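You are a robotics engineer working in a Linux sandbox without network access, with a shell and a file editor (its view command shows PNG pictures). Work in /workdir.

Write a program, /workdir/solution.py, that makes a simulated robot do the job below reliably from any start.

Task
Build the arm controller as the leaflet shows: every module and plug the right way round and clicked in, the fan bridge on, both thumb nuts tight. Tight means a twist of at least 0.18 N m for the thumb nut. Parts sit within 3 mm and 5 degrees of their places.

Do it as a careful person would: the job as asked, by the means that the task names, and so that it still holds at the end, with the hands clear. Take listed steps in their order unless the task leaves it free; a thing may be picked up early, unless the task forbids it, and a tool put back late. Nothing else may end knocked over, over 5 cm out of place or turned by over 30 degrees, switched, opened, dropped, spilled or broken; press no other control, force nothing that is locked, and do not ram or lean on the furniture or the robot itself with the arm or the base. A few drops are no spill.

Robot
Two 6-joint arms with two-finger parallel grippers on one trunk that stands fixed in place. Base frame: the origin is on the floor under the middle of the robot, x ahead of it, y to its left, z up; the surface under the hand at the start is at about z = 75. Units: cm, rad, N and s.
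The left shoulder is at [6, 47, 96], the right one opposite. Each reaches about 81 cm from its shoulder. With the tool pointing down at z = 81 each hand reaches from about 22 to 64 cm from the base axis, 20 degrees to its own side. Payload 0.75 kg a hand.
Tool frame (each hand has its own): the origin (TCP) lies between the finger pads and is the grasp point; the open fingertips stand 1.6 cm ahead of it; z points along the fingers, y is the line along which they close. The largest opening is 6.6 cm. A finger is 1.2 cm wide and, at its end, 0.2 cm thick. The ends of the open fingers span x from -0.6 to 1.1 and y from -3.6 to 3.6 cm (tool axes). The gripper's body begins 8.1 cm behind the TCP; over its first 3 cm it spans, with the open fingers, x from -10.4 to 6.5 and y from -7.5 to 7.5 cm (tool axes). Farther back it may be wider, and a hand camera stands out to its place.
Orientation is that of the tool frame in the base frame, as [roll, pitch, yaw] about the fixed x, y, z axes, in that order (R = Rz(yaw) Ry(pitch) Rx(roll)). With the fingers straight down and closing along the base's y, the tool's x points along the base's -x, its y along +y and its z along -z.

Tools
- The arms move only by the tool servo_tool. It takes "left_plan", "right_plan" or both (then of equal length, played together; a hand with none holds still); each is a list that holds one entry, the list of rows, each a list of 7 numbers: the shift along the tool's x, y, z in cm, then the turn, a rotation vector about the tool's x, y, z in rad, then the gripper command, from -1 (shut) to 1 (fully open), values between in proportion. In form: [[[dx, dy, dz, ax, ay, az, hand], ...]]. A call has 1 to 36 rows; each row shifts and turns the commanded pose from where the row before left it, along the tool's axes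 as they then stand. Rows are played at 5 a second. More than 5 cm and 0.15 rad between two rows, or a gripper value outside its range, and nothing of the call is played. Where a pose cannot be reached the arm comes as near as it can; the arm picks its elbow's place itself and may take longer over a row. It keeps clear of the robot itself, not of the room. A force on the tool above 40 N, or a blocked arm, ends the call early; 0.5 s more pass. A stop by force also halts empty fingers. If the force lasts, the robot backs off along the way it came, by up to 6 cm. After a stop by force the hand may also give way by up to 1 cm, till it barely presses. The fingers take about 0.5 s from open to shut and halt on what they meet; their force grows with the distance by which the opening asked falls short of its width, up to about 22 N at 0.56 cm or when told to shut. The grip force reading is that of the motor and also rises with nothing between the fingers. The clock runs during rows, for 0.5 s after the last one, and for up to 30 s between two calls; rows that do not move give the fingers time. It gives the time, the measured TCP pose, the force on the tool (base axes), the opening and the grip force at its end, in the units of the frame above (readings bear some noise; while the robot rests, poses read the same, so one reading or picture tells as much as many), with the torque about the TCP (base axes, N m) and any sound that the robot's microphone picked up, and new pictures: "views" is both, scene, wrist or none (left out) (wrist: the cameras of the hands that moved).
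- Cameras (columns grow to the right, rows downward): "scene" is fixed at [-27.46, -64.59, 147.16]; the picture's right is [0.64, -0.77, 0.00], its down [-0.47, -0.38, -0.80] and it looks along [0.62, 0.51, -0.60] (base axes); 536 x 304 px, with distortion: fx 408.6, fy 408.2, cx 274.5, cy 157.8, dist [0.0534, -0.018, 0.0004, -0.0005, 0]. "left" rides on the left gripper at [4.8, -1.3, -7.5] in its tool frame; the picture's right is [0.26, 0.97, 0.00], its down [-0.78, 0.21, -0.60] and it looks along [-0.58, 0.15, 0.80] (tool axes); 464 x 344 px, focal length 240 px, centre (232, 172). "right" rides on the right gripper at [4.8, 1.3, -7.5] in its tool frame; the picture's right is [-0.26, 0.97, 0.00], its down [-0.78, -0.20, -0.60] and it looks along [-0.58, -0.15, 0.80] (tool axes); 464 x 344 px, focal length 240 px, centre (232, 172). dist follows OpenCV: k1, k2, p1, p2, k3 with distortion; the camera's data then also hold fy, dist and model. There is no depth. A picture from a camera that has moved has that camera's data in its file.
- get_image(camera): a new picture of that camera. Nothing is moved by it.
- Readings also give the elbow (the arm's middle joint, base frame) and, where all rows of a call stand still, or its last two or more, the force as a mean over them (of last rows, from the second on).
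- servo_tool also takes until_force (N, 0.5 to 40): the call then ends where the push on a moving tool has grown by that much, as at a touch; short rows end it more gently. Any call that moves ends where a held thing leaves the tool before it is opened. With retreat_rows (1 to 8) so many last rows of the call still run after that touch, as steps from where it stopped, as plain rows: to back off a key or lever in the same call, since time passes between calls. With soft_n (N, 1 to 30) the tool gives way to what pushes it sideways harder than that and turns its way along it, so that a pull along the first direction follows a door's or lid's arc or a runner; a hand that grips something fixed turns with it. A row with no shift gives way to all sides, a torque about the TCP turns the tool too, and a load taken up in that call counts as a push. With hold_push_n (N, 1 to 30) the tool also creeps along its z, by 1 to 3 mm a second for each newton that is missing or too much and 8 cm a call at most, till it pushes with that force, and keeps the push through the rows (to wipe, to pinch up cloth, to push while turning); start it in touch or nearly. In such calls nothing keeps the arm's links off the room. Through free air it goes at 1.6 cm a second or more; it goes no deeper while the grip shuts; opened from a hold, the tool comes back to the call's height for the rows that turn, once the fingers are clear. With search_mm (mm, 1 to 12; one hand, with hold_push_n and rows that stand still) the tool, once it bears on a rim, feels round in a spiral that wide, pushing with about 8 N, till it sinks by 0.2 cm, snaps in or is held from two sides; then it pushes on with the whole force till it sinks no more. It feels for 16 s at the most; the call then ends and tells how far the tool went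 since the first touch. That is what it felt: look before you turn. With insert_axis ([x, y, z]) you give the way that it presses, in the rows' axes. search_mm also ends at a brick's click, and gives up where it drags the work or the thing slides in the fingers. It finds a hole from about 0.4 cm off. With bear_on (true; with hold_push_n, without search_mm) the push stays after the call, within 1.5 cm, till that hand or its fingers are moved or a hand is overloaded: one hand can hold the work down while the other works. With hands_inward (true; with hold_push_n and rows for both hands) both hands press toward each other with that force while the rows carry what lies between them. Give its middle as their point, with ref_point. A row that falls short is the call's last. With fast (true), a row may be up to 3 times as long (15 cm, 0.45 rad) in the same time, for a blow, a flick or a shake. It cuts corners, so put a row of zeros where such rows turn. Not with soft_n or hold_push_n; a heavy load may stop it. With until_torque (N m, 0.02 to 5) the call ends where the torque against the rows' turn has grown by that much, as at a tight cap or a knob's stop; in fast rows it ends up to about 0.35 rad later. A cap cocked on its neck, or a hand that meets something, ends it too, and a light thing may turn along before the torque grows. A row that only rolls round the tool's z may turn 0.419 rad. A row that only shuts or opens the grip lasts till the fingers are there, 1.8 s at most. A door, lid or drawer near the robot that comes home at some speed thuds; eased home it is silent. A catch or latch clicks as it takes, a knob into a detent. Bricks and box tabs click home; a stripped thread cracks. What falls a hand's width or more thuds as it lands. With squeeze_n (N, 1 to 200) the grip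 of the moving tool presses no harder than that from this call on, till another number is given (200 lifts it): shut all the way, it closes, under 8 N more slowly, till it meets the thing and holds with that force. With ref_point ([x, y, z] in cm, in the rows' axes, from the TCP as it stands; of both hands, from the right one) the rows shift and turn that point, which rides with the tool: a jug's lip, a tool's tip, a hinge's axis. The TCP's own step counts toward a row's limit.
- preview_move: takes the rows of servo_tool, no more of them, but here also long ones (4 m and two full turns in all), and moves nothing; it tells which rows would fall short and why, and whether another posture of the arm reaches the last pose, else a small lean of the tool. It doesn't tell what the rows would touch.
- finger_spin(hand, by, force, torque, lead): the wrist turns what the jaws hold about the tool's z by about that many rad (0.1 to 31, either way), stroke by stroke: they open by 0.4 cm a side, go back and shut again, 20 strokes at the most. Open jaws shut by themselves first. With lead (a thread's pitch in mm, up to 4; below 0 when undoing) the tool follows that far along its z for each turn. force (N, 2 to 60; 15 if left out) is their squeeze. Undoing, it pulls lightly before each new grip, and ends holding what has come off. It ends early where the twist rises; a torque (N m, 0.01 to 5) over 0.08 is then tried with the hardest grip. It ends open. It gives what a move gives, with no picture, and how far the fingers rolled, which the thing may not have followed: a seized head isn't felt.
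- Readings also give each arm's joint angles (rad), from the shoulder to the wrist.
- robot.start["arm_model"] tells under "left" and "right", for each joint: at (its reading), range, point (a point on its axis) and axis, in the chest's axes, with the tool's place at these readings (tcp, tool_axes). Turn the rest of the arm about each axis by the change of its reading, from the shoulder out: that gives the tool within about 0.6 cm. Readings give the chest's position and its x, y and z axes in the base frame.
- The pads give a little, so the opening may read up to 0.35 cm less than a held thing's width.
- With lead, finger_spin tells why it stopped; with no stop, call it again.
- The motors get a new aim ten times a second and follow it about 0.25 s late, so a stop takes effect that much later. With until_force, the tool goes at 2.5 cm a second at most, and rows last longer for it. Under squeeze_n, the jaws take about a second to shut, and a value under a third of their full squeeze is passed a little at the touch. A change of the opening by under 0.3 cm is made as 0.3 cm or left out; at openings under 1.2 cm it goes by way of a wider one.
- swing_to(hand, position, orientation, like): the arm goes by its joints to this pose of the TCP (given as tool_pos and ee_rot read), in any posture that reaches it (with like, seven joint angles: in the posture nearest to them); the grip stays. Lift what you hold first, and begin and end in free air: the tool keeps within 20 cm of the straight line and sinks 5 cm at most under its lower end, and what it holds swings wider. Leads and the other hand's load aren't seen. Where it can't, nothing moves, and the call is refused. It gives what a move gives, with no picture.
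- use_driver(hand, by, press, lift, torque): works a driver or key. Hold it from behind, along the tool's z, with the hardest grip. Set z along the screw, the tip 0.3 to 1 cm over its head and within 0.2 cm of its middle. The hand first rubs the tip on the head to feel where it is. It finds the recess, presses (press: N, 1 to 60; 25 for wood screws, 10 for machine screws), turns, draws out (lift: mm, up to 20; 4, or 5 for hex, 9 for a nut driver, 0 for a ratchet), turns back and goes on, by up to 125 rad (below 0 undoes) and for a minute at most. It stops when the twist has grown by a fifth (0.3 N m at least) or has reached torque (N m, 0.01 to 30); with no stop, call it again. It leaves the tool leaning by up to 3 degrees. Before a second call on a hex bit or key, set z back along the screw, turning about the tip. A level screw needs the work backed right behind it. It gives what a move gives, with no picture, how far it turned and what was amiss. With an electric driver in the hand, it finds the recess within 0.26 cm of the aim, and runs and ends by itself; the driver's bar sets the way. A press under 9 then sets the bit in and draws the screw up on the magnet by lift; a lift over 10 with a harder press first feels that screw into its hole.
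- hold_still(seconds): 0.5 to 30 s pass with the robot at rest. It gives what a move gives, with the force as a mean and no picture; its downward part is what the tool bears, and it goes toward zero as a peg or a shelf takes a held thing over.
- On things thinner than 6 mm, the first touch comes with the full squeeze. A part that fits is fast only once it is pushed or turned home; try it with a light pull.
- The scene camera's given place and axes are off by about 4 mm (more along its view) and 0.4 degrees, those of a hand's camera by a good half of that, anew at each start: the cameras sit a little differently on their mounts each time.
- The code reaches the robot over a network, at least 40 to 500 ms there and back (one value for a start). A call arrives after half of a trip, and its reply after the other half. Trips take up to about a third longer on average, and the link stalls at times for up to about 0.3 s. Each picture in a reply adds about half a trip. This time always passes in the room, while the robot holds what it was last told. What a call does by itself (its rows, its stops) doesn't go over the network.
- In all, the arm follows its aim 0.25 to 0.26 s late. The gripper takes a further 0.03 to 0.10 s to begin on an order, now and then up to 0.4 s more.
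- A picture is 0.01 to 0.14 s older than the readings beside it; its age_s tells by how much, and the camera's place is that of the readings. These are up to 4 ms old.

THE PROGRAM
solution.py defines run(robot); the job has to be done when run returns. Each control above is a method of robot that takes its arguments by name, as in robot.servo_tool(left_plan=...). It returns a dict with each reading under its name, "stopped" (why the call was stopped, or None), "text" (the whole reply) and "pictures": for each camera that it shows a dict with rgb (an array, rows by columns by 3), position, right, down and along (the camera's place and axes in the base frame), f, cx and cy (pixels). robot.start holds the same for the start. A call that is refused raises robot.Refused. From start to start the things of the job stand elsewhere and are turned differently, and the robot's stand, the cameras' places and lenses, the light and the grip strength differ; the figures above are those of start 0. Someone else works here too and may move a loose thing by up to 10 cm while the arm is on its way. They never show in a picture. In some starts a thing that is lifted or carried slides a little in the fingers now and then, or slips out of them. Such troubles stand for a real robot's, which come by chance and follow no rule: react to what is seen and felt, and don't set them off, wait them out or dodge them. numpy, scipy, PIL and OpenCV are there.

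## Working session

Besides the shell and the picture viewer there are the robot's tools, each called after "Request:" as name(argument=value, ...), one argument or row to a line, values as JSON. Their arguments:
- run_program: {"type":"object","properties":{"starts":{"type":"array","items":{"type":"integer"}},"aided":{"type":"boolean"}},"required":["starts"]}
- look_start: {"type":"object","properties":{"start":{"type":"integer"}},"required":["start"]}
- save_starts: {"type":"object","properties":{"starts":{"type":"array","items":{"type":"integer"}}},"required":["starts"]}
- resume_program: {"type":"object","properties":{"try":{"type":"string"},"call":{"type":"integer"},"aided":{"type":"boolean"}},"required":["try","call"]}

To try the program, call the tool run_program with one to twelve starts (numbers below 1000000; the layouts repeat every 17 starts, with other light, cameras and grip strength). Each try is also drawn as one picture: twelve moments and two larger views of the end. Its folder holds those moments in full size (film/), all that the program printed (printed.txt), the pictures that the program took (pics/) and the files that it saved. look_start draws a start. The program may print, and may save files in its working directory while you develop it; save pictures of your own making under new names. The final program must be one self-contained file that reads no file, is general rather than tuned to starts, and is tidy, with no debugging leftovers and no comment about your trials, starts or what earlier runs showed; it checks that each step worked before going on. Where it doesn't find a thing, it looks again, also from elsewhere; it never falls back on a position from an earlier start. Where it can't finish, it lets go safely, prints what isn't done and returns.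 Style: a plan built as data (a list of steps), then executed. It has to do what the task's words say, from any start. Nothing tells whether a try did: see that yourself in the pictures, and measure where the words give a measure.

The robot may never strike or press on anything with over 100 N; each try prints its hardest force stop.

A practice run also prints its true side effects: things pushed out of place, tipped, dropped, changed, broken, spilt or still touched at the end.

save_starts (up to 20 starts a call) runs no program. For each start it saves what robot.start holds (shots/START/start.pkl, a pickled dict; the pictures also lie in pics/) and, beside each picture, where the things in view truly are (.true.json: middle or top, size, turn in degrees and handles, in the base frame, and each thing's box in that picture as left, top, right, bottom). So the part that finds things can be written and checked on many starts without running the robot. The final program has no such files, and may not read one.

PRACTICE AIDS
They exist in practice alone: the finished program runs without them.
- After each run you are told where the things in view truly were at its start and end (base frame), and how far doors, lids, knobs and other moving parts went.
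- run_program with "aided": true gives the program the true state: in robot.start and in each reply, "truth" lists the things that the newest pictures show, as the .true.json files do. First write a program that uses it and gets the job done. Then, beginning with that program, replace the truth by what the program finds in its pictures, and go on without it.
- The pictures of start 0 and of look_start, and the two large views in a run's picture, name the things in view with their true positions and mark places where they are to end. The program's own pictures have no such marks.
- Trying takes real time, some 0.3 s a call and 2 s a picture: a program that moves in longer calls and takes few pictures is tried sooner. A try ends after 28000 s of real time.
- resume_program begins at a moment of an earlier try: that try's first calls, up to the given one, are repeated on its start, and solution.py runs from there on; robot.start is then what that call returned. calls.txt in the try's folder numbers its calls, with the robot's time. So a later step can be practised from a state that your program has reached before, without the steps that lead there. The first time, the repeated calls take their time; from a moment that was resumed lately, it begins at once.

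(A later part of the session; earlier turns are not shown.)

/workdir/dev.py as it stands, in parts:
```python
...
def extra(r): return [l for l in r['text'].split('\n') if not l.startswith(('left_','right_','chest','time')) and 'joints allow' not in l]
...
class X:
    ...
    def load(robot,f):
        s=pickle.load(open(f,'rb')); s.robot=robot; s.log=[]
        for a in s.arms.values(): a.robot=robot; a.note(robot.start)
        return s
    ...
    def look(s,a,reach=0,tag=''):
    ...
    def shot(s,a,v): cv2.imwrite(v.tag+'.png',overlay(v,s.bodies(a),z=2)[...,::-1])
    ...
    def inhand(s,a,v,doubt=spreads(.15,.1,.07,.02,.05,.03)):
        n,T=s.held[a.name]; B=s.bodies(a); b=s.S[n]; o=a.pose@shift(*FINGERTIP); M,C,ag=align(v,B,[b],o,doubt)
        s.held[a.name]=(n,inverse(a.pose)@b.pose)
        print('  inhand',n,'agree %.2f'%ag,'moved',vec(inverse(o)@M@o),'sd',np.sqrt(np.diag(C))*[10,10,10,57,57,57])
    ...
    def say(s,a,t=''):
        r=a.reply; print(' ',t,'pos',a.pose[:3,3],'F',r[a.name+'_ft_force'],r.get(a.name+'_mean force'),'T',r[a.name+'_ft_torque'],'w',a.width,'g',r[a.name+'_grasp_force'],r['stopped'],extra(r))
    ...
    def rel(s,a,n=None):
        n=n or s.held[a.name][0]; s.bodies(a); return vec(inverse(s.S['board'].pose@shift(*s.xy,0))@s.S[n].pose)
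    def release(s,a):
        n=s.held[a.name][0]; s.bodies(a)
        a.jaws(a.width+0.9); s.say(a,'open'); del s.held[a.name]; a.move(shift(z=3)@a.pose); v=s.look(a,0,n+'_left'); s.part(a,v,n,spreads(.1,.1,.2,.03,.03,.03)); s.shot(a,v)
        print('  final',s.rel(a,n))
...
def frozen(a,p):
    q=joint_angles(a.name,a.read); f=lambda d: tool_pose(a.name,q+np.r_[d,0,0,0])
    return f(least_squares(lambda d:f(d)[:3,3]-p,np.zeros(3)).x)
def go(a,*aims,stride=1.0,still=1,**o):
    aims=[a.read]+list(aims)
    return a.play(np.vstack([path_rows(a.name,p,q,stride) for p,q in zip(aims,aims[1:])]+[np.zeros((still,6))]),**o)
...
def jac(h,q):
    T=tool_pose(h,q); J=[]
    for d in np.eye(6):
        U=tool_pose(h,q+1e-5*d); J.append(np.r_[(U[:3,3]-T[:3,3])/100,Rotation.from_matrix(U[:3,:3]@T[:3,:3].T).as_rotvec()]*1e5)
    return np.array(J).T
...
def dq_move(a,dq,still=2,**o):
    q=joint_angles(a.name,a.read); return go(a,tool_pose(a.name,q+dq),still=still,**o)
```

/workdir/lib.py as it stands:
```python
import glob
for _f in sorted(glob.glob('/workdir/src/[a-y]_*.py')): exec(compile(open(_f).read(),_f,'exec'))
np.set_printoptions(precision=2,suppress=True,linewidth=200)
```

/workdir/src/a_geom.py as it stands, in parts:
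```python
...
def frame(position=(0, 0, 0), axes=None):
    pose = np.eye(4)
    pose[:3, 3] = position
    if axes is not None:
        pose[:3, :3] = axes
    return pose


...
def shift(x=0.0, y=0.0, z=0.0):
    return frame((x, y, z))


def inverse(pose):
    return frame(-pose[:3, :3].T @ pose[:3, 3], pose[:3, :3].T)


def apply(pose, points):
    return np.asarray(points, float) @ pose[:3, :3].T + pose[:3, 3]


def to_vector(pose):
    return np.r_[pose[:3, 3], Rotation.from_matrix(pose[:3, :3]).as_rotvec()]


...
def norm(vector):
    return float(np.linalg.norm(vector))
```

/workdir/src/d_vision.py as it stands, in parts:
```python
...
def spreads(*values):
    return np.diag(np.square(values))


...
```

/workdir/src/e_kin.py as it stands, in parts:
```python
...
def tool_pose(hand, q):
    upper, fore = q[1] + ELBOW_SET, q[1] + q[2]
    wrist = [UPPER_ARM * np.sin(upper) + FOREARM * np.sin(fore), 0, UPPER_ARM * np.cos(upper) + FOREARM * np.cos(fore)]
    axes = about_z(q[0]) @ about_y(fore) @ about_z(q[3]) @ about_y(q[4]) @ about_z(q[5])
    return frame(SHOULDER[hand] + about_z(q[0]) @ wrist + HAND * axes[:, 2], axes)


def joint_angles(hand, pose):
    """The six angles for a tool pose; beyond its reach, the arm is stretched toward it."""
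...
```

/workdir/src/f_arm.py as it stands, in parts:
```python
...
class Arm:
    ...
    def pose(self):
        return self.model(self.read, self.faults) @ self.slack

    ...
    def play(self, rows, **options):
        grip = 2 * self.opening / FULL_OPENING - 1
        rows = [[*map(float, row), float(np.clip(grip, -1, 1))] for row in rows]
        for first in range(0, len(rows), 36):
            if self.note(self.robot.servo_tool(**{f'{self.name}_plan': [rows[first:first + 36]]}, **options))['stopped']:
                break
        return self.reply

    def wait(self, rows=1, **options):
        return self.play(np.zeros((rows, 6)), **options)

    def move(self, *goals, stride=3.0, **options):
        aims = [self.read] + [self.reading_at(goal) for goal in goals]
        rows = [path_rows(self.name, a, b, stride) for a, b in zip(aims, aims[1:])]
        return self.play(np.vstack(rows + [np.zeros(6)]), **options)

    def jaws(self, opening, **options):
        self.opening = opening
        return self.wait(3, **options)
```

```bash
cd /workdir; tail -3 runs/015_start105/calls.txt; cat > solution.py <<'E'
import sys; sys.path.insert(0,'/workdir')
from dev import *
def run(robot):
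    x=X.load(robot,'/workdir/state_nut4.pkl'); a=x.arms['right']; S=x.S
    del x.held['right']; S['nut'].pose=S['board'].pose@shift(*x.xy,5.05); a.opening=4.0
    x.seated.append('nut')
    a.wait(3); v=x.look(a,20,'nut_free'); v=x.look(a,0,'nut_free'); x.shot(a,v)
    for k in range(8):
        e=apply(inverse(S['nut'].pose),apply(a.pose,(0.2,0,1.5)))-(0,0,0.35); print(e*10)
        if norm(e[:2])<0.05 and abs(e[2])<0.1: break
        go(a,frozen(a,a.read[:3,3]-np.clip(e,-.2,.2)))
    a.jaws(0); x.say(a); q0=a.reply['right_joint angles'][-1]; ref=[0.2,0,1.5]
    v=x.look(a,0,'nut_held'); x.shot(a,v)
    for k in range(24):
        a.play([[0,0,0,0,0,0.025]]+[[0]*6]*2,ref_point=ref); T=[a.reply['right_ft_torque'][2]]+[a.wait(1)['right_ft_torque'][2] for _ in range(3)]
        print('%.3f %.3f'%((k+1)*0.025,a.reply['right_joint angles'][-1]-q0),np.mean(T),T,a.reply['right_mean force'],a.width,extra(a.reply))
        if k%6==5: v=x.look(a,0,'nut_twist'); x.shot(a,v)
E
```

```text
99 327.8 s get_image
100 380.4 s finger_spin
101 380.7 s get_image
```

Request:
resume_program(
  try="015_start105",
  call=101,
)

```text
start 105: the program ran to its end; ended at 506 s after 113 calls; force stops 0; side effects: wc nut is still touched; picture: runs/016_start105/film.png
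truly, at the start (base frame, cm): fan bridge middle [43.2, 5.0, 76.2], turned -90.0 degrees; processor module middle [41.5, 23.0, 76.3], turned -90.0 degrees; regulator module middle [42.5, -9.0, 76.4], turned -90.0 degrees; relay middle [42.5, -16.0, 76.6], turned -90.0 degrees; driver module middle [35.0, 18.5, 76.5], turned -90.0 degrees; driver module middle [35.0, 25.5, 76.5], turned -90.0 degrees; driver module middle [28.5, 18.5, 76.5], turned -90.0 degrees; terminal plug middle [28.0, -8.5, 76.5], turned -90.0 degrees; terminal plug middle [28.0, -15.5, 76.5], turned -90.0 degrees; thumb nut middle [35.2, -8.5, 76.1], turned -90.0 degrees; thumb nut middle [35.2, -15.5, 76.1], turned -90.0 degrees; controller board middle [32.7, 5.0, 78.4], turned -90.0 degrees; antistatic work tray middle [35.5, 5.0, 75.5], turned -90.0 degrees; motor power cord middle [56.3, 24.2, 75.8]; barrel power plug middle [57.0, 4.7, 76.1], turned -124.0 degrees; controller leaflet middle [43.9, -44.9, 88.3], turned -99.0 degrees
truly, at the end (base frame, cm): fan bridge middle [33.5, 5.0, 80.8], turned -91.0 degrees; processor module middle [41.5, 23.0, 76.3], turned -90.0 degrees; regulator module middle [42.5, -9.0, 76.4], turned -90.0 degrees; relay middle [42.5, -16.0, 76.6], turned -90.0 degrees; driver module middle [35.0, 18.5, 76.5], turned -90.0 degrees; driver module middle [35.0, 25.5, 76.5], turned -90.0 degrees; driver module middle [28.5, 18.5, 76.5], turned -90.0 degrees; terminal plug middle [28.0, -8.5, 76.5], turned -90.0 degrees; terminal plug middle [28.0, -15.5, 76.5], turned -90.0 degrees; thumb nut middle [33.2, -3.0, 81.1], turned -122.0 degrees; thumb nut middle [35.2, -15.5, 76.1], turned -90.0 degrees; controller board middle [32.6, 4.9, 78.4], turned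 -91.0 degrees; antistatic work tray middle [35.5, 5.0, 75.5], turned -90.0 degrees; barrel power plug middle [57.0, 4.7, 76.1], turned -124.0 degrees; barrel power jack middle [59.6, 2.9, 76.0], turned -124.0 degrees; yellow link wire middle [63.1, -9.4, 75.5]
-0.25]
[-0.06 -0.06 -1.34]
   pos [33.54 -2.62 82.15] F [-1.7, -2.2, 0.6] [-0.27, -0.87, 0.06] T [0.16, -0.1, 0.0] w 2.48 g 29.9 None []
look right nut_held agree 0.55 corr [-0.81 -0.67  0.16  0.14  0.35 -0.46] sd [0.08 0.08 0.12 0.09 0.09 0.06]
0.025 0.013 0.1475 [0.18, 0.16, 0.13, 0.12] [-0.71, -2.38, 0.06] 2.48 []
0.050 0.035 0.16 [0.23, 0.18, 0.13, 0.1] [1.79, 1.73, 1.37] 2.48 []
0.075 0.047 0.17750000000000002 [0.22, 0.18, 0.16, 0.15] [0.29, 0.59, 0.29] 2.48 []
0.100 0.084 0.1875 [0.22, 0.2, 0.15, 0.18] [-0.61, -2.47, 0.41] 2.5 []
0.125 0.102 0.205 [0.26, 0.23, 0.18, 0.15] [0.75, -0.23, 2.66] 2.5 []
0.150 0.126 0.17250000000000001 [0.24, 0.15, 0.16, 0.14] [0.87, 1.25, 2.93] 2.5 []
look right nut_twist agree 0.54 corr [-0.86 -0.41 -0.03  0.3   0.25 -0.43] sd [0.09 0.09 0.13 0.09 0.1  0.06]
0.175 0.157 0.165 [0.24, 0.14, 0.17, 0.11] [-0.12, -1.76, 1.33] 2.5 []
0.200 0.175 0.20500000000000002 [0.22, 0.22, 0.21, 0.17] [-0.88, -2.24, 0.14] 2.5 []
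0.225 0.205 0.165 [0.22, 0.14, 0.16, 0.14] [-0.18, -1.56, -0.51] 2.5 []
0.250 0.231 0.14 [0.15, 0.14, 0.12, 0.15] [-0.97, -1.4, -0.02] 2.5 []
0.275 0.255 0.1625 [0.19, 0.18, 0.15, 0.13] [1.08, 1.22, 2.54] 2.48 []
0.300 0.285 0.11499999999999999 [0.12, 0.12, 0.12, 0.1] [-1.97, -3.74, -0.06] 2.48 []
look right nut_twist agree 0.52 corr [-1.31 -0.57 -0.27  0.2   0.3  -0.46] sd [0.09 0.08 0.15 0.1  0.1  0.06]
0.325 0.304 0.125 [0.15, 0.13, 0.12, 0.1] [0.32, 0.58, 1.86] 2.47 []
0.350 0.341 0.0925 [0.11, 0.11, 0.08, 0.07] [0.78, 0.25, 0.79] 2.46 []
0.375 0.358 0.105 [0.12, 0.13, 0.11, 0.06] [0.46, 0.73, 0.11] 2.44 []
0.400 0.390 0.030000000000000002 [0.02, 0.03, 0.05, 0.02] [-0.55, -1.31, 0.03] 2.44 []
0.425 0.414 0.085 [0.05, 0.1, 0.09, 0.1] [-1.03, -2.1, -0.02] 2.44 []
0.450 0.431 0.125 [0.16, 0.13, 0.12, 0.09] [-0.91, -1.37, 0.3] 2.43 []
look right nut_twist agree 0.49 corr [-1.45 -0.57 -0.21  0.08  0.38 -0.41] sd [0.09 0.08 0.15 0.1  0.1  0.07]
0.475 0.454 0.15250000000000002 [0.16, 0.12, 0.17, 0.16] [-0.18, -1.33, 0.18] 2.43 []
0.500 0.482 0.17500000000000002 [0.21, 0.19, 0.18, 0.12] [-0.83, -2.21, 0.12] 2.43 []
0.525 0.492 0.1975 [0.2, 0.19, 0.2, 0.2] [0.33, 0.61, 4.48] 2.43 []
0.550 0.522 0.23249999999999998 [0.29, 0.25, 0.2, 0.19] [-0.67, -2.14, -0.08] 2.43 []
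0.575 0.543 0.2425 [0.34, 0.22, 0.22, 0.19] [0.52, -0.09, 2.44] 2.43 []
0.600 0.571 0.2525 [0.28, 0.26, 0.22, 0.25] [-1.95, -3.79, -0.03] 2.44 []
look right nut_twist agree 0.38 corr [-0.9  -0.17 -0.08  0.08 -0.06 -0.27] sd [0.1  0.09 0.17 0.1  0.11 0.07]
```

```bash
cd /workdir; cat runs/016_start105/printed.txt | cut -c1-430
```

```text
look right nut_free agree 0.51 corr [-1.7  -1.38 -0.24  0.87  0.39 -0.37] sd [0.08 0.09 0.12 0.1  0.08 0.06]
look right nut_free agree 0.55 corr [-1.39 -1.36 -0.11  0.34  0.46 -0.53] sd [0.07 0.09 0.11 0.09 0.07 0.06]
[-2.15 -4.78 -0.67]
[-2.05 -3.52 -0.09]
[ 0.21 -1.37  1.66]
[ 1.03 -0.06  1.15]
[ 0.93  0.15 -0.15]
[ 1.03  0.34 -0.15]
[ 0.55  0.85 -0.25]
[-0.06 -0.06 -1.34]
   pos [33.54 -2.62 82.15] F [-1.7, -2.2, 0.6] [-0.27, -0.87, 0.06] T [0.16, -0.1, 0.0] w 2.48 g 29.9 None []
look right nut_held agree 0.55 corr [-0.81 -0.67  0.16  0.14  0.35 -0.46] sd [0.08 0.08 0.12 0.09 0.09 0.06]
0.025 0.013 0.1475 [0.18, 0.16, 0.13, 0.12] [-0.71, -2.38, 0.06] 2.48 []
0.050 0.035 0.16 [0.23, 0.18, 0.13, 0.1] [1.79, 1.73, 1.37] 2.48 []
0.075 0.047 0.17750000000000002 [0.22, 0.18, 0.16, 0.15] [0.29, 0.59, 0.29] 2.48 []
0.100 0.084 0.1875 [0.22, 0.2, 0.15, 0.18] [-0.61, -2.47, 0.41] 2.5 []
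0.125 0.102 0.205 [0.26, 0.23, 0.18, 0.15] [0.75, -0.23, 2.66] 2.5 []
0.150 0.126 0.17250000000000001 [0.24, 0.15, 0.16, 0.14] [0.87, 1.25, 2.93] 2.5 []
look right nut_twist agree 0.54 corr [-0.86 -0.41 -0.03  0.3   0.25 -0.43] sd [0.09 0.09 0.13 0.09 0.1  0.06]
0.175 0.157 0.165 [0.24, 0.14, 0.17, 0.11] [-0.12, -1.76, 1.33] 2.5 []
0.200 0.175 0.20500000000000002 [0.22, 0.22, 0.21, 0.17] [-0.88, -2.24, 0.14] 2.5 []
0.225 0.205 0.165 [0.22, 0.14, 0.16, 0.14] [-0.18, -1.56, -0.51] 2.5 []
0.250 0.231 0.14 [0.15, 0.14, 0.12, 0.15] [-0.97, -1.4, -0.02] 2.5 []
0.275 0.255 0.1625 [0.19, 0.18, 0.15, 0.13] [1.08, 1.22, 2.54] 2.48 []
0.300 0.285 0.11499999999999999 [0.12, 0.12, 0.12, 0.1] [-1.97, -3.74, -0.06] 2.48 []
look right nut_twist agree 0.52 corr [-1.31 -0.57 -0.27  0.2   0.3  -0.46] sd [0.09 0.08 0.15 0.1  0.1  0.06]
0.325 0.304 0.125 [0.15, 0.13, 0.12, 0.1] [0.32, 0.58, 1.86] 2.47 []
0.350 0.341 0.0925 [0.11, 0.11, 0.08, 0.07] [0.78, 0.25, 0.79] 2.46 []
0.375 0.358 0.105 [0.12, 0.13, 0.11, 0.06] [0.46, 0.73, 0.11] 2.44 []
0.400 0.390 0.030000000000000002 [0.02, 0.03, 0.05, 0.02] [-0.55, -1.31, 0.03] 2.44 []
0.425 0.414 0.085 [0.05, 0.1, 0.09, 0.1] [-1.03, -2.1, -0.02] 2.44 []
0.450 0.431 0.125 [0.16, 0.13, 0.12, 0.09] [-0.91, -1.37, 0.3] 2.43 []
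look right nut_twist agree 0.49 corr [-1.45 -0.57 -0.21  0.08  0.38 -0.41] sd [0.09 0.08 0.15 0.1  0.1  0.07]
0.475 0.454 0.15250000000000002 [0.16, 0.12, 0.17, 0.16] [-0.18, -1.33, 0.18] 2.43 []
0.500 0.482 0.17500000000000002 [0.21, 0.19, 0.18, 0.12] [-0.83, -2.21, 0.12] 2.43 []
0.525 0.492 0.1975 [0.2, 0.19, 0.2, 0.2] [0.33, 0.61, 4.48] 2.43 []
0.550 0.522 0.23249999999999998 [0.29, 0.25, 0.2, 0.19] [-0.67, -2.14, -0.08] 2.43 []
0.575 0.543 0.2425 [0.34, 0.22, 0.22, 0.19] [0.52, -0.09, 2.44] 2.43 []
0.600 0.571 0.2525 [0.28, 0.26, 0.22, 0.25] [-1.95, -3.79, -0.03] 2.44 []
look right nut_twist agree 0.38 corr [-0.9  -0.17 -0.08  0.08 -0.06 -0.27] sd [0.1  0.09 0.17 0.1  0.11 0.07]
```

```bash
cd /workdir; grep -E "== pick|in hand vs|shut|^  [0-9]+ \[|final" runs/008_start105/printed.txt | cut -c1-200; cat >> dev.py <<'E'
KQ=np.array([43,265,227,10,37,10.])
def nudge(a,change,still=1,**o):
    q=joint_angles(a.name,a.read); J=jac(a.name,q)[:3,:3]*100
    return dq_move(a,np.r_[np.linalg.solve(J,change),0,0,0],still,**o)
def lean(a,F,still=2,**o):
    q=joint_angles(a.name,a.read); dq=jac(a.name,q)[:3].T@np.array(F,float)/KQ
    q1=q+dq; n=max(1,int(norm(F)/4)); P=[tool_pose(a.name,q+k*dq) for k in np.linspace(0,1,n+1)]
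    return a.play([to_vector(inverse(p)@r) for p,r in zip(P,P[1:])]+[np.zeros(6)]*still,**o)
def descend(x,a,off,zrim,zend,verbose=False,tol=0.05):
    owed=0
    for k in range(40):
        e=x.rel(a)[:3]/10-(*off,0)
        if e[2]<zend or owed>0.7: break
        dz=-0.15 if norm(e[:2])<tol or e[2]<zrim+0.05 else np.clip(zrim+0.15-e[2],-0.2,0.0)
        nudge(a,[-e[0],-e[1],dz]); moved=x.rel(a)[2]/10-e[2]; owed=max(0,owed-dz+moved) if moved>-0.05 else 0
        if verbose: print('   ',k,'%.2f'%dz,x.rel(a),'owed %.2f'%owed,a.reply[a.name+'_ft_force'],extra(a.reply))
    return k
E
cat > solution.py <<'E'
import sys; sys.path.insert(0,'/workdir')
from dev import *
def run(robot):
    x=X.load(robot,'/workdir/state_relay.pkl'); a=x.arms['right']; S=x.S
    at=lambda z,dx=0,dy=0: S['board'].pose@shift(x.xy[0]+dx,x.xy[1]+dy,z)@inverse(x.held[a.name][1])
    for i,off in enumerate([(0,0),(0.1,0),(0.17,0),(-0.1,0),(-0.17,0),(0,0.1),(0,0.17),(0,-0.1),(0,-0.17),(0,0)]):
        k=descend(x,a,off,2.35,1.6,i<2); print(off,k,x.rel(a),a.reply['right_ft_force'],extra(a.reply))
        if i==9: break
        lean(a,(0,0,8)); a.move(at(3.6)); a.move(at(3.0),stride=0.5); v=x.look(a,0,'again'); x.inhand(a,v)
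    for k in range(7):
        lean(a,(0,0,-5)); x.say(a,x.rel(a))
        if 'heard' in a.reply['text']: break
    v=x.look(a,0,'pressed'); x.inhand(a,v,spreads(.15,.1,.3,.02,.05,.03)); x.shot(a,v); print(x.rel(a))
    lean(a,(0,0,5*k+8)); x.say(a,x.rel(a))
    x.release(a)
E
```

```text
== pick processor
  shut pos [41.46 22.44 78.04] F [-2.5, 2.1, 2.8] [-2.29, 1.73, 1.8] T [0.04, 0.05, 0.04] w 1.89 g 30.1 None []
  in hand vs plan [ 0.12  1.01 -0.39  0.12  0.03  0.11] [-0.26  1.11  0.01  0.13  0.03 -0.01]
  in hand vs plan [0.06 1.07 0.5  0.04 0.21 0.38]
  5 [ 0.28 -0.39 18.64 -0.19 -0.54  0.34] pos [35.25  7.95 79.81] F [-2.4, 3.8, 8.2] [-1.43, 2.84, 6.11] T [0.09, 0.15, 0.13] w 1.89 g 29.9 None []
  10 [ 0.48 -0.49 18.44 -0.19 -0.54  0.34] pos [35.27  7.94 79.79] F [-3.7, 4.4, 13.0] [-3.32, 4.72, 10.69] T [0.19, 0.21, 0.13] w 1.89 g 29.7 None []
  15 [ 0.36 -0.19 17.14 -0.19 -0.54  0.45] pos [35.26  7.97 79.66] F [-5.1, 7.6, 16.1] [-4.95, 7.33, 15.76] T [0.19, 0.28, 0.06] w 1.89 g 30.0 None ['heard: snap']
  final [ 0.07 -0.24 17.02 -0.49 -0.27 -0.13]
== pick regulator
  shut pos [42.5  -8.16 77.88] F [-1.5, -0.4, 2.1] [-0.49, -0.69, 1.02] T [-0.13, 0.02, 0.04] w 1.29 g 30.2 None []
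  in hand vs plan [-0.19  1.06  1.52  0.22  0.06  0.17] [-0.19  0.86  1.42  0.22  0.06  0.17]
  in hand vs plan [ 0.35  0.84  1.37 -0.72 -0.2   0.36]
  5 [ 0.38  0.33 18.22  0.09 -0.1  -0.1 ] pos [35.37  3.75 79.72] F [-1.4, -1.5, 9.3] [-0.21, 0.61, 6.16] T [-0.13, 0.01, -0.01] w 1.29 g 30.1 None []
  10 [ 0.42  0.33 18.22  0.09 -0.22 -0.16] pos [35.37  3.75 79.71] F [-1.7, -0.9, 12.9] [-0.83, -0.72, 10.98] T [-0.31, 0.09, -0.05] w 1.29 g 29.8 None []
  15 [ 0.62  0.55 18.    0.15 -0.22 -0.16] pos [35.39  3.77 79.69] F [-3.3, -5.2, 15.1] [-2.7, -4.37, 15.35] T [-0.44, 0.14, -0.02] w 1.29 g 29.9 None []
  20 [ 0.82  0.75 17.9   0.15 -0.22 -0.16] pos [35.41  3.79 79.68] F [-6.2, -10.0, 20.0] [-5.24, -8.78, 19.58] T [-0.48, 0.2, -0.04] w 1.29 g 29.9 None []
  25 [ 0.98  1.   17.57  0.27 -0.33 -0.17] pos [35.42  3.81 79.65] F [-8.4, -14.8, 26.4] [-7.95, -13.37, 24.22] T [-0.61, 0.22, 0.01] w 1.29 g 30.2 None []
  final [ 0.34  1.13 15.77  0.13 -0.92 -0.22]
== pick relay
  shut pos [ 42.81 -16.09  78.08] F [-3.1, -2.5, 0.6] [-3.01, -2.6, 0.81] T [0.09, -0.06, -0.02] w 1.89 g 30.2 None []
  in hand vs plan [ 0.77 -0.24  0.33 -0.11 -0.15 -0.12] [ 0.48 -0.04  0.33 -0.11 -0.15 -0.12]
  in hand vs plan [ 0.66  0.02 -0.04 -0.41  0.39 -0.05]
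  5 [ 4.18  2.06 23.63  0.58 -0.05 -0.03] pos [37.07 -1.51 80.43] F [1.2, 0.3, 5.6] [0.06, 0.3, 6.96] T [-0.09, 0.1, -0.02] w 1.89 g 29.6 None []
  10 [ 4.97  2.78 23.51  0.64 -0.22 -0.08] pos [37.14 -1.44 80.42] F [-2.7, -3.4, 12.2] [-1.25, -2.25, 10.53] T [-0.26, 0.19, -0.01] w 1.89 g 29.9 None []
  15 [ 5.49  3.9  23.37  0.93 -0.44 -0.08] pos [37.18 -1.34 80.41] F [-2.1, -4.6, 15.1] [-2.69, -4.25, 15.07] T [-0.32, 0.22, 0.0] w 1.89 g 30.0 None []
  20 [ 6.64  5.62 23.32  1.39 -0.72 -0.18] pos [37.29 -1.19 80.41] F [-3.3, -6.3, 19.1] [-4.47, -7.12, 19.47] T [-0.4, 0.26, 0.0] w 1.89 g 30.1 None []
  25 [ 7.79  7.17 22.98  1.74 -1.   -0.17] pos [37.39 -1.05 80.37] F [-6.8, -9.1, 25.7] [-6.17, -9.06, 23.88] T [-0.48, 0.33, -0.05] w 1.89 g 30.2 None []
  final [ 8.6   5.55 24.06  2.8  -1.8   0.56]
== pick red
  shut pos [35.63 18.69 77.97] F [1.1, -1.9, 0.3] [1.06, -0.68, -0.04] T [0.04, 0.12, 0.01] w 1.69 g 30.2 None []
  in hand vs plan [ 0.41 -1.45  1.33 -0.25 -0.29 -0.14] [-0.16 -0.79  1.05 -0.14 -0.11 -0.14]
  in hand vs plan [ 0.1   0.13  1.83 -0.74  1.42  0.43]
  5 [ 1.11 -0.32 20.65  0.18 -0.02  0.06] pos [30.92 10.34 79.89] F [-2.6, 4.9, 4.4] [-3.01, 4.34, 7.37] T [-0.04, 0.05, 0.0] w 1.69 g 29.7 None []
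  10 [ 1.21 -0.44 20.55  0.12 -0.02  0.  ] pos [30.93 10.33 79.88] F [-4.6, 6.1, 10.8] [-4.17, 6.42, 11.53] T [0.06, 0.1, 0.01] w 1.69 g 30.3 None []
  15 [ 1.31 -0.53 20.45  0.12 -0.02  0.  ] pos [30.94 10.32 79.87] F [-6.4, 9.1, 15.9] [-5.57, 8.01, 15.55] T [0.14, 0.17, -0.03] w 1.69 g 29.6 None []
  20 [ 1.45 -0.66 20.24  0.07 -0.13 -0.06] pos [30.95 10.31 79.85] F [-5.4, 7.9, 20.6] [-6.08, 9.25, 20.61] T [0.27, 0.22, -0.01] w 1.69 g 30.2 None []
  25 [ 1.69 -0.89 19.73  0.01 -0.25 -0.06] pos [30.97 10.29 79.8 ] F [-7.8, 11.9, 26.0] [-7.07, 11.21, 25.18] T [0.34, 0.3, 0.0] w 1.69 g 29.7 None []
  final [ 0.4  -0.21 18.26  0.31 -1.1   0.23]
== pick yellow
  shut pos [35.37 25.68 77.93] F [-0.1, 0.4, 0.6] [-0.96, 0.72, -0.38] T [-0.01, -0.09, 0.03] w 1.69 g 30.0 None []
  in hand vs plan [ 2.78 -2.05  1.61 -0.41 -0.52 -0.22] [ 2.48 -1.55  1.21 -0.41 -0.52 -0.22]
  in hand vs plan [2.26 0.06 1.38 0.21 1.55 0.  ]
  5 [ 1.04 -0.14 16.18  0.01  0.04  0.2 ] pos [30.7   6.65 79.47] F [-2.7, 5.4, 7.0] [-3.05, 4.95, 7.13] T [0.02, 0.04, 0.0] w 1.69 g 30.5 None []
  10 [ 1.34 -0.24 16.08  0.01  0.04  0.2 ] pos [30.73  6.64 79.46] F [-4.3, 7.8, 10.8] [-3.27, 6.57, 10.52] T [0.11, 0.14, 0.0] w 1.69 g 30.3 None []
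  15 [ 1.49 -0.33 15.98  0.08 -0.07  0.31] pos [30.74  6.63 79.45] F [-5.3, 9.5, 16.2] [-5.19, 9.09, 15.85] T [0.16, 0.15, 0.04] w 1.69 g 29.7 None []
  20 [ 1.24 -0.19 15.08  0.13  0.05  0.2 ] pos [30.72  6.64 79.36] F [-6.6, 11.2, 21.4] [-6.65, 11.53, 20.49] T [0.25, 0.15, -0.05] w 1.69 g 30.3 None ['heard: snap']
  final [ 0.65  0.19 16.44  0.63 -0.72  0.15]
== pick white
  shut pos [29.26 18.41 78.08] F [-0.7, 0.8, 0.9] [-0.69, 0.92, 1.02] T [0.06, 0.08, -0.01] w 0.0 g 23.6 None []
  in hand vs plan [-0.82  0.35 -0.23 -0.    0.1   0.34] [-0.92  0.44 -0.23 -0.06  0.1   0.22]
  in hand vs plan [-0.76  0.48 -0.23 -0.06  0.04  0.27]
  5 [ 2.09 -2.64 11.02 -0.66 -0.32  0.24] pos [31.12  2.75 79.18] F [-2.7, 4.0, 12.5] [-0.76, 1.46, 5.85] T [0.1, 0.07, 0.0] w 0.0 g 23.7 None []
  10 [ 2.09 -2.64 11.02 -0.66 -0.32  0.24] pos [31.12  2.75 79.18] F [-2.7, 4.6, 11.9] [-2.16, 3.87, 11.29] T [0.12, 0.08, -0.01] w 0.0 g 23.9 None []
  15 [ 2.29 -2.89 10.92 -0.77 -0.32  0.24] pos [31.14  2.73 79.17] F [-2.0, 4.1, 16.1] [-2.81, 4.92, 16.04] T [0.16, 0.09, 0.01] w 0.0 g 23.2 None []
  20 [ 2.54 -3.25 10.9  -0.88 -0.44  0.24] pos [31.16  2.7  79.17] F [-3.2, 7.8, 22.5] [-3.58, 6.86, 20.1] T [0.24, 0.11, 0.03] w 0.0 g 23.7 None []
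  25 [ 2.85 -3.93 10.8  -1.05 -0.5   0.24] pos [31.18  2.64 79.16] F [-5.5, 11.3, 27.6] [-5.67, 10.46, 24.82] T [0.3, 0.2, 0.07] w 0.0 g 23.1 None []
  final [ 2.77 -3.31 11.26 -1.13 -0.4   0.12]
== pick plug
  shut pos [27.99 -8.25 78.07] F [-2.0, -1.6, 1.7] [-1.24, -2.12, 1.44] T [-0.07, 0.08, -0.02] w 1.29 g 30.3 None []
  in hand vs plan [ 0.25  0.62 -0.22  0.22 -0.02  0.09] [-0.41  0.27 -0.2   0.1   0.09  0.09]
  in hand vs plan [-0.18  0.44 -0.14  0.48  0.23  0.29]
  5 [ 0.38  0.35 18.54  0.13  0.28 -0.01] pos [31.96 -0.28 79.93] F [-2.3, -3.1, 8.9] [-2.51, -4.31, 6.84] T [-0.16, 0.11, 0.06] w 1.29 g 30.0 None []
  10 [ 0.54  0.34 18.43  0.13  0.16 -0.01] pos [31.97 -0.28 79.92] F [-4.2, -8.7, 11.0] [-3.41, -6.01, 10.41] T [-0.28, 0.12, 0.02] w 1.29 g 30.0 None []
  15 [ 0.64  0.54 18.33  0.13  0.16 -0.01] pos [31.98 -0.26 79.91] F [-5.4, -10.4, 16.0] [-5.54, -9.76, 15.41] T [-0.33, 0.14, 0.03] w 1.29 g 29.4 None []
  20 [ 0.84  0.7  18.12  0.24  0.16 -0.02] pos [32.   -0.25 79.89] F [-5.0, -10.4, 21.2] [-6.32, -11.29, 20.02] T [-0.45, 0.25, 0.02] w 1.29 g 30.1 None []
  25 [ 0.54  0.69 17.11  0.24  0.16 -0.02] pos [31.97 -0.25 79.79] F [-8.8, -13.1, 26.1] [-7.42, -12.8, 24.33] T [-0.46, 0.2, 0.01] w 1.29 g 29.5 None ['heard: snap']
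  final [-0.02  0.2  16.61  0.15 -0.09 -0.42]
== pick plug2
  shut pos [ 28.34 -15.46  78.1 ] F [-2.4, -2.5, 0.8] [-1.31, -1.81, 0.66] T [-0.07, 0.03, 0.02] w 2.09 g 30.3 None []
  in hand vs plan [-0.45 -0.75 -0.26  0.09  0.1   0.03] [-0.49 -1.06 -0.38  0.09 -0.01 -0.02]
  in hand vs plan [ 0.06 -0.15 -0.05 -0.12  0.09 -0.1 ]
  5 [-0.27  0.41 18.73  0.2   0.17 -0.08] pos [28.75 -1.18 79.84] F [-3.9, -6.5, 9.2] [-2.81, -4.67, 5.02] T [-0.31, 0.23, -0.01] w 2.09 g 29.9 None []
  10 [-0.27  0.56 18.62  0.31  0.18 -0.07] pos [28.75 -1.17 79.83] F [-4.0, -7.4, 10.7] [-4.11, -6.84, 11.1] T [-0.34, 0.19, -0.02] w 2.09 g 30.0 None []
  15 [-0.07  0.66 18.52  0.31  0.18 -0.07] pos [28.77 -1.16 79.82] F [-7.2, -13.1, 15.1] [-6.33, -11.7, 15.07] T [-0.26, 0.23, -0.01] w 2.09 g 30.7 None []
  20 [ 0.09  0.88 18.3   0.37  0.06 -0.07] pos [28.78 -1.14 79.8 ] F [-7.5, -14.8, 19.0] [-7.85, -14.67, 19.64] T [-0.4, 0.25, 0.01] w 2.09 g 29.7 None []
  25 [ 0.43  0.77 17.31  0.37  0.18  0.04] pos [28.82 -1.15 79.7 ] F [-9.9, -19.4, 24.4] [-9.03, -17.24, 24.06] T [-0.39, 0.28, 0.01] w 2.09 g 30.0 None ['heard: snap']
  final [-0.04  0.04 17.48  0.27 -0.21  0.15]
```

Request:
resume_program(
  try="008_start105",
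  call=90,
)

```text
start 105: the program ran to its end; ended at 318 s after 140 calls; force stops 0; side effects: none; picture: runs/017_start105/film.png
truly, at the start (base frame, cm): fan bridge middle [43.2, 5.0, 76.2], turned -90.0 degrees; processor module middle [41.5, 23.0, 76.3], turned -90.0 degrees; regulator module middle [42.5, -9.0, 76.4], turned -90.0 degrees; relay middle [42.5, -16.0, 76.6], turned -90.0 degrees; driver module middle [35.0, 18.5, 76.5], turned -90.0 degrees; driver module middle [35.0, 25.5, 76.5], turned -90.0 degrees; driver module middle [28.5, 18.5, 76.5], turned -90.0 degrees; terminal plug middle [28.0, -8.5, 76.5], turned -90.0 degrees; terminal plug middle [28.0, -15.5, 76.5], turned -90.0 degrees; thumb nut middle [35.2, -8.5, 76.1], turned -90.0 degrees; thumb nut middle [35.2, -15.5, 76.1], turned -90.0 degrees; controller board middle [32.7, 5.0, 78.4], turned -90.0 degrees; antistatic work tray middle [35.5, 5.0, 75.5], turned -90.0 degrees; motor power cord middle [56.3, 24.2, 75.8]; barrel power plug middle [57.0, 4.7, 76.1], turned -124.0 degrees; controller leaflet middle [43.9, -44.9, 88.3], turned -99.0 degrees
truly, at the end (base frame, cm): fan bridge middle [43.2, 5.0, 76.2], turned -90.0 degrees; processor module middle [34.3, 9.2, 78.1], turned -89.0 degrees; regulator module middle [34.4, 3.4, 78.1], turned -89.0 degrees; relay middle [35.5, -1.0, 78.3], turned -89.0 degrees; driver module middle [35.0, 18.5, 76.5], turned -90.0 degrees; driver module middle [35.0, 25.5, 76.5], turned -90.0 degrees; driver module middle [28.5, 18.5, 76.5], turned -90.0 degrees; terminal plug middle [28.0, -8.5, 76.5], turned -90.0 degrees; terminal plug middle [28.0, -15.5, 76.5], turned -90.0 degrees; thumb nut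 middle [35.2, -8.5, 76.1], turned -90.0 degrees; thumb nut middle [35.2, -15.5, 76.1], turned -90.0 degrees; controller board middle [31.8, 5.5, 78.4], turned -89.0 degrees; antistatic work tray middle [35.5, 5.0, 75.5], turned -90.0 degrees; barrel power plug middle [57.0, 4.7, 76.1], turned -124.0 degrees; taped wire joint middle [59.1, -0.4, 75.5], turned -104.0 degrees; barrel power jack middle [59.6, 2.9, 76.0], turned -124.0 degrees
truly, parts that move: bench power switch turns from -10 (shut) to 10 (open) degrees: 10 at the start, 10 to 10 on the way, 10 at the end
9 0.94 0.88]
(0, -0.1) 30 [-0.18  0.16 18.19 -0.22  0.87 -0.5 ] [0.6, 5.6, 19.2] []
look right again agree 0.20 corr [-0.9   0.36  0.66  0.08 -0.07  0.06] sd [0.08 0.07 0.17 0.12 0.15 0.09]
  inhand relay agree 0.71 moved [-0.    0.35  0.16  0.13 -0.2   0.38] sd [0.28 0.26 0.5  0.98 0.86 0.91]
(0, -0.17) 10 [ 4.89 -3.81 18.6  -1.93 -1.18  0.74] [11.1, 2.8, -0.2] []
look right again agree 0.11 corr [-0.73  0.61  0.01 -0.08 -0.14  0.22] sd [0.09 0.06 0.17 0.12 0.16 0.09]
  inhand relay agree 0.63 moved [-0.2   0.61  0.25  0.17 -1.07  0.52] sd [0.31 0.26 0.49 0.99 0.93 0.92]
(0, 0) 2 [-10.85   6.48  22.81  -0.17   0.22   1.12] [2.4, -0.3, -14.3] []
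  [-9.99  7.46 23.19  0.07  0.07  1.4 ] pos [35.74 -1.11 80.3 ] F [3.7, 3.4, -12.4] [3.73, 2.81, -12.38] T [-0.62, -0.33, -0.03] w 1.92 g 29.7 None []
  [-10.53   7.11  22.7   -0.05   0.18   1.35] pos [35.69 -1.14 80.26] F [3.5, 4.2, -10.5] [3.5, 3.47, -10.47] T [-0.34, -0.13, -0.02] w 1.92 g 30.3 None []
  [-11.31   6.34  20.3   -0.06   0.17   1.05] pos [35.61 -1.22 80.01] F [3.2, 2.1, -7.4] [3.41, 3.48, -7.38] T [0.0, 0.19, -0.18] w 1.92 g 30.5 None []
  [-11.51   6.09  20.19  -0.17   0.16   1.  ] pos [35.59 -1.24 80.01] F [2.4, 0.9, -5.3] [1.81, 1.24, -6.31] T [0.09, 0.15, -0.23] w 1.91 g 30.2 None []
  [-11.39   5.96  18.99  -0.07   0.17   0.65] pos [35.6  -1.26 79.88] F [0.9, 1.2, -2.6] [3.05, 4.74, -1.98] T [0.2, 0.09, -0.29] w 1.91 g 30.4 None []
  [-11.38   5.92  18.89  -0.19   0.16   0.36] pos [35.6  -1.26 79.87] F [4.6, 7.2, 4.5] [4.33, 5.77, 4.52] T [-0.1, 0.31, -0.44] w 1.9 g 29.9 None []
  [-11.36   5.83  18.75  -0.35  -0.08   0.37] pos [35.59 -1.26 79.86] F [5.4, 6.6, 10.6] [4.07, 6.41, 9.45] T [0.02, 0.32, -0.39] w 1.9 g 29.9 None []
look right pressed agree 0.08 corr [ 0.03 -0.15 -0.16  0.09 -0.01 -0.01] sd [0.09 0.07 0.16 0.13 0.16 0.09]
  inhand relay agree 0.51 moved [-0.12  0.38  0.68  0.26 -0.34 -0.1 ] sd [0.43 0.27 0.71 1.   1.   0.96]
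[-11.23   6.19  18.08  -0.6   -0.44   0.46]
  [-9.84  7.55 21.61 -0.18 -0.29  1.15] pos [35.74 -1.14 80.21] F [2.0, 0.9, -15.0] [3.33, 0.71, -14.52] T [-0.51, -0.41, -0.06] w 1.91 g 30.7 None []
  open pos [35.5   0.22 82.64] F [-0.1, 1.1, -1.8] [1.26, 0.67, -4.34] T [0.02, -0.05, 0.0] w 2.81 g 0.1 None []
look right relay_left agree 0.08 corr [-0.48 -0.55 -0.31  0.19 -0.09  0.  ] sd [0.25 0.24 0.23 0.14 0.17 0.08]
  part relay agree 0.71 moved [ 0.79 -1.1  -0.45  0.55  0.62 -0.01] sd [0.44 0.32 1.16 1.4  1.35 1.03]
  final [-9.16  6.58 21.18  0.36  0.33  1.14]
```

```bash
cd /workdir; cat runs/017_start105/printed.txt | cut -c1-230
```

```text
    0 0.00 [ 0.13  0.88 25.03  0.02  1.26 -0.42] owed 0.02 [-3.3, -5.0, 1.2] []
    1 -0.00 [ 0.88  0.71 24.91  0.09  1.14 -0.42] owed 0.01 [-0.4, -0.4, 1.2] []
    2 0.00 [ 0.13 -0.11 22.83  0.03  1.26 -0.43] owed 0.00 [1.5, 3.2, 0.5] []
    3 -0.15 [ 0.12 -0.22 22.73  0.03  1.26 -0.31] owed 0.14 [0.3, 0.4, 1.0] []
    4 -0.15 [ 0.12 -0.22 22.63  0.03  1.26 -0.31] owed 0.28 [-2.5, -2.8, 1.0] []
    5 -0.15 [-0.77 -0.16 20.69 -0.1   1.66 -0.31] owed 0.00 [-3.8, -6.1, -0.3] []
    6 -0.15 [-0.27  0.56 19.39 -0.21  1.66 -0.2 ] owed 0.00 [-2.8, -3.4, 1.1] []
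    7 -0.15 [-0.3   0.47 19.29 -0.21  1.71 -0.2 ] owed 0.14 [-2.6, -2.9, 1.0] []
    8 -0.15 [-0.18  0.56 18.89 -0.21  1.66 -0.08] owed 0.25 [-1.8, -1.7, 2.8] []
    9 -0.15 [ 0.13  0.38 18.61 -0.38  1.82 -0.08] owed 0.37 [-5.4, -5.9, 4.3] []
    10 -0.15 [ 0.13  0.38 18.51 -0.38  1.82 -0.08] owed 0.51 [-1.2, -1.1, 6.0] []
    11 -0.15 [ 0.23  0.48 18.51 -0.38  1.82 -0.08] owed 0.66 [-2.0, -1.7, 8.7] []
    12 -0.15 [ 0.23  0.48 18.41 -0.38  1.82 -0.08] owed 0.80 [-1.9, -2.8, 11.1] []
(0, 0) 13 [ 0.23  0.48 18.41 -0.38  1.82 -0.08] [-1.9, -2.8, 11.1] []
look right again agree 0.62 corr [ 0.16 -0.08 -0.16 -0.17  0.11 -0.03] sd [0.08 0.07 0.16 0.11 0.14 0.06]
  inhand relay agree 0.72 moved [-0.19  0.01  0.18  0.34 -0.73 -0.38] sd [0.26 0.22 0.52 0.89 0.75 0.89]
    0 -0.20 [ 0.85 -1.06 29.66 -0.26 -0.67  0.05] owed 0.24 [3.5, 4.5, -0.8] []
    1 -0.20 [ 0.91 -0.81 30.15 -0.15 -0.79  0.05] owed 0.49 [-0.4, -0.8, -2.1] []
    2 -0.20 [ 1.18  0.31 30.83 -0.09 -0.9  -0.06] owed 0.76 [-1.7, -2.5, -0.9] []
(0.1, 0) 3 [ 1.18  0.31 30.83 -0.09 -0.9  -0.06] [-1.7, -2.5, -0.9] []
look right again agree 0.64 corr [ 0.14 -0.05  0.03 -0.12  0.1  -0.01] sd [0.09 0.08 0.15 0.11 0.14 0.06]
  inhand relay agree 0.78 moved [ 0.07  0.08 -0.44  0.32 -0.29  0.1 ] sd [0.25 0.22 0.47 0.89 0.82 0.83]
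(0.17, 0) 3 [ 3.75  1.13 36.31  0.33 -0.63 -0.34] [0.7, 2.2, -0.4] []
look right again agree 0.64 corr [ 0.13 -0.18 -0.09 -0.11  0.04 -0.  ] sd [0.09 0.09 0.16 0.11 0.14 0.07]
  inhand relay agree 0.79 moved [ 0.06 -0.06  0.03  0.24 -0.12  0.14] sd [0.24 0.22 0.46 0.86 0.86 0.84]
(-0.1, 0) 5 [-1.26  1.09 33.14  0.11 -0.38  0.03] [-3.9, -5.0, 1.3] []
look right again agree 0.65 corr [ 0.15  0.22  0.12 -0.15  0.08 -0.08] sd [0.09 0.09 0.16 0.11 0.14 0.06]
  inhand relay agree 0.78 moved [ 0.08  0.04 -0.39  0.2  -0.1   0.01] sd [0.25 0.21 0.45 0.86 0.89 0.84]
(-0.17, 0) 21 [-0.9   0.13 19.   -0.8   0.58  0.21] [0.5, -0.5, 10.5] []
look right again agree 0.66 corr [-0.72  0.12  0.04 -0.12  0.13 -0.21] sd [0.09 0.08 0.15 0.11 0.14 0.06]
  inhand relay agree 0.78 moved [0.09 0.25 0.18 0.18 0.53 0.17] sd [0.25 0.25 0.47 0.96 0.77 0.85]
(0, 0.1) 2 [ 2.43  1.93 33.25  0.12  0.45 -0.18] [-2.5, -3.2, -0.3] []
look right again agree 0.64 corr [-0.6   0.08  0.02 -0.06  0.1  -0.16] sd [0.09 0.08 0.16 0.11 0.14 0.06]
  inhand relay agree 0.74 moved [-0.06  0.04 -0.28  0.21 -0.57 -0.  ] sd [0.26 0.22 0.47 0.88 0.89 0.86]
(0, 0.17) 3 [ 0.7   3.15 36.13  0.3  -1.16 -0.05] [1.4, 2.6, 0.3] []
look right again agree 0.65 corr [-0.36  0.21  0.12 -0.05  0.15 -0.1 ] sd [0.1  0.09 0.15 0.11 0.14 0.06]
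  inhand relay agree 0.70 moved [ 0.14  0.03 -0.28  0.19 -0.27  0.01] sd [0.25 0.23 0.5  0.89 0.94 0.88]
(0, -0.1) 30 [-0.18  0.16 18.19 -0.22  0.87 -0.5 ] [0.6, 5.6, 19.2] []
look right again agree 0.20 corr [-0.9   0.36  0.66  0.08 -0.07  0.06] sd [0.08 0.07 0.17 0.12 0.15 0.09]
  inhand relay agree 0.71 moved [-0.    0.35  0.16  0.13 -0.2   0.38] sd [0.28 0.26 0.5  0.98 0.86 0.91]
(0, -0.17) 10 [ 4.89 -3.81 18.6  -1.93 -1.18  0.74] [11.1, 2.8, -0.2] []
look right again agree 0.11 corr [-0.73  0.61  0.01 -0.08 -0.14  0.22] sd [0.09 0.06 0.17 0.12 0.16 0.09]
  inhand relay agree 0.63 moved [-0.2   0.61  0.25  0.17 -1.07  0.52] sd [0.31 0.26 0.49 0.99 0.93 0.92]
(0, 0) 2 [-10.85   6.48  22.81  -0.17   0.22   1.12] [2.4, -0.3, -14.3] []
  [-9.99  7.46 23.19  0.07  0.07  1.4 ] pos [35.74 -1.11 80.3 ] F [3.7, 3.4, -12.4] [3.73, 2.81, -12.38] T [-0.62, -0.33, -0.03] w 1.92 g 29.7 None []
  [-10.53   7.11  22.7   -0.05   0.18   1.35] pos [35.69 -1.14 80.26] F [3.5, 4.2, -10.5] [3.5, 3.47, -10.47] T [-0.34, -0.13, -0.02] w 1.92 g 30.3 None []
  [-11.31   6.34  20.3   -0.06   0.17   1.05] pos [35.61 -1.22 80.01] F [3.2, 2.1, -7.4] [3.41, 3.48, -7.38] T [0.0, 0.19, -0.18] w 1.92 g 30.5 None []
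  [-11.51   6.09  20.19  -0.17   0.16   1.  ] pos [35.59 -1.24 80.01] F [2.4, 0.9, -5.3] [1.81, 1.24, -6.31] T [0.09, 0.15, -0.23] w 1.91 g 30.2 None []
  [-11.39   5.96  18.99  -0.07   0.17   0.65] pos [35.6  -1.26 79.88] F [0.9, 1.2, -2.6] [3.05, 4.74, -1.98] T [0.2, 0.09, -0.29] w 1.91 g 30.4 None []
  [-11.38   5.92  18.89  -0.19   0.16   0.36] pos [35.6  -1.26 79.87] F [4.6, 7.2, 4.5] [4.33, 5.77, 4.52] T [-0.1, 0.31, -0.44] w 1.9 g 29.9 None []
  [-11.36   5.83  18.75  -0.35  -0.08   0.37] pos [35.59 -1.26 79.86] F [5.4, 6.6, 10.6] [4.07, 6.41, 9.45] T [0.02, 0.32, -0.39] w 1.9 g 29.9 None []
look right pressed agree 0.08 corr [ 0.03 -0.15 -0.16  0.09 -0.01 -0.01] sd [0.09 0.07 0.16 0.13 0.16 0.09]
  inhand relay agree 0.51 moved [-0.12  0.38  0.68  0.26 -0.34 -0.1 ] sd [0.43 0.27 0.71 1.   1.   0.96]
[-11.23   6.19  18.08  -0.6   -0.44   0.46]
  [-9.84  7.55 21.61 -0.18 -0.29  1.15] pos [35.74 -1.14 80.21] F [2.0, 0.9, -15.0] [3.33, 0.71, -14.52] T [-0.51, -0.41, -0.06] w 1.91 g 30.7 None []
  open pos [35.5   0.22 82.64] F [-0.1, 1.1, -1.8] [1.26, 0.67, -4.34] T [0.02, -0.05, 0.0] w 2.81 g 0.1 None []
look right relay_left agree 0.08 corr [-0.48 -0.55 -0.31  0.19 -0.09  0.  ] sd [0.25 0.24 0.23 0.14 0.17 0.08]
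  part relay agree 0.71 moved [ 0.79 -1.1  -0.45  0.55  0.62 -0.01] sd [0.44 0.32 1.16 1.4  1.35 1.03]
  final [-9.16  6.58 21.18  0.36  0.33  1.14]
```

```bash
cd /workdir; cat > solution.py <<'E'
import sys; sys.path.insert(0,'/workdir')
from dev import *
def run(robot):
    a=Arm(robot,'right'); o=Arm(robot,'left'); o.move(frame((24,30,102))@POINTING_DOWN)
    a.move(frame((35,-3,95))@POINTING_DOWN); a.move(frame((35,-3,88))@POINTING_DOWN)
    J=lambda: np.delete(np.array(a.reply['right_joint angles'])*1000,2)
    q0=J(); c=np.zeros(6); p0=a.read[:3,3]
    for j,s in ((1,3),(2,3),(4,4),(0,3),(3,6)):
        for d in [1]*6+[-1]*10+[1]*4:
            dq=np.eye(6)[j]*d*s; c+=dq; dq_move(a,dq/1000,1)
            print(j,'c %3d'%c[j],'q',(J()-q0).round().astype(int),'p',(a.read[:3,3]-p0)*10,a.reply['right_ft_force'])
E
```

```text
(no output)
```

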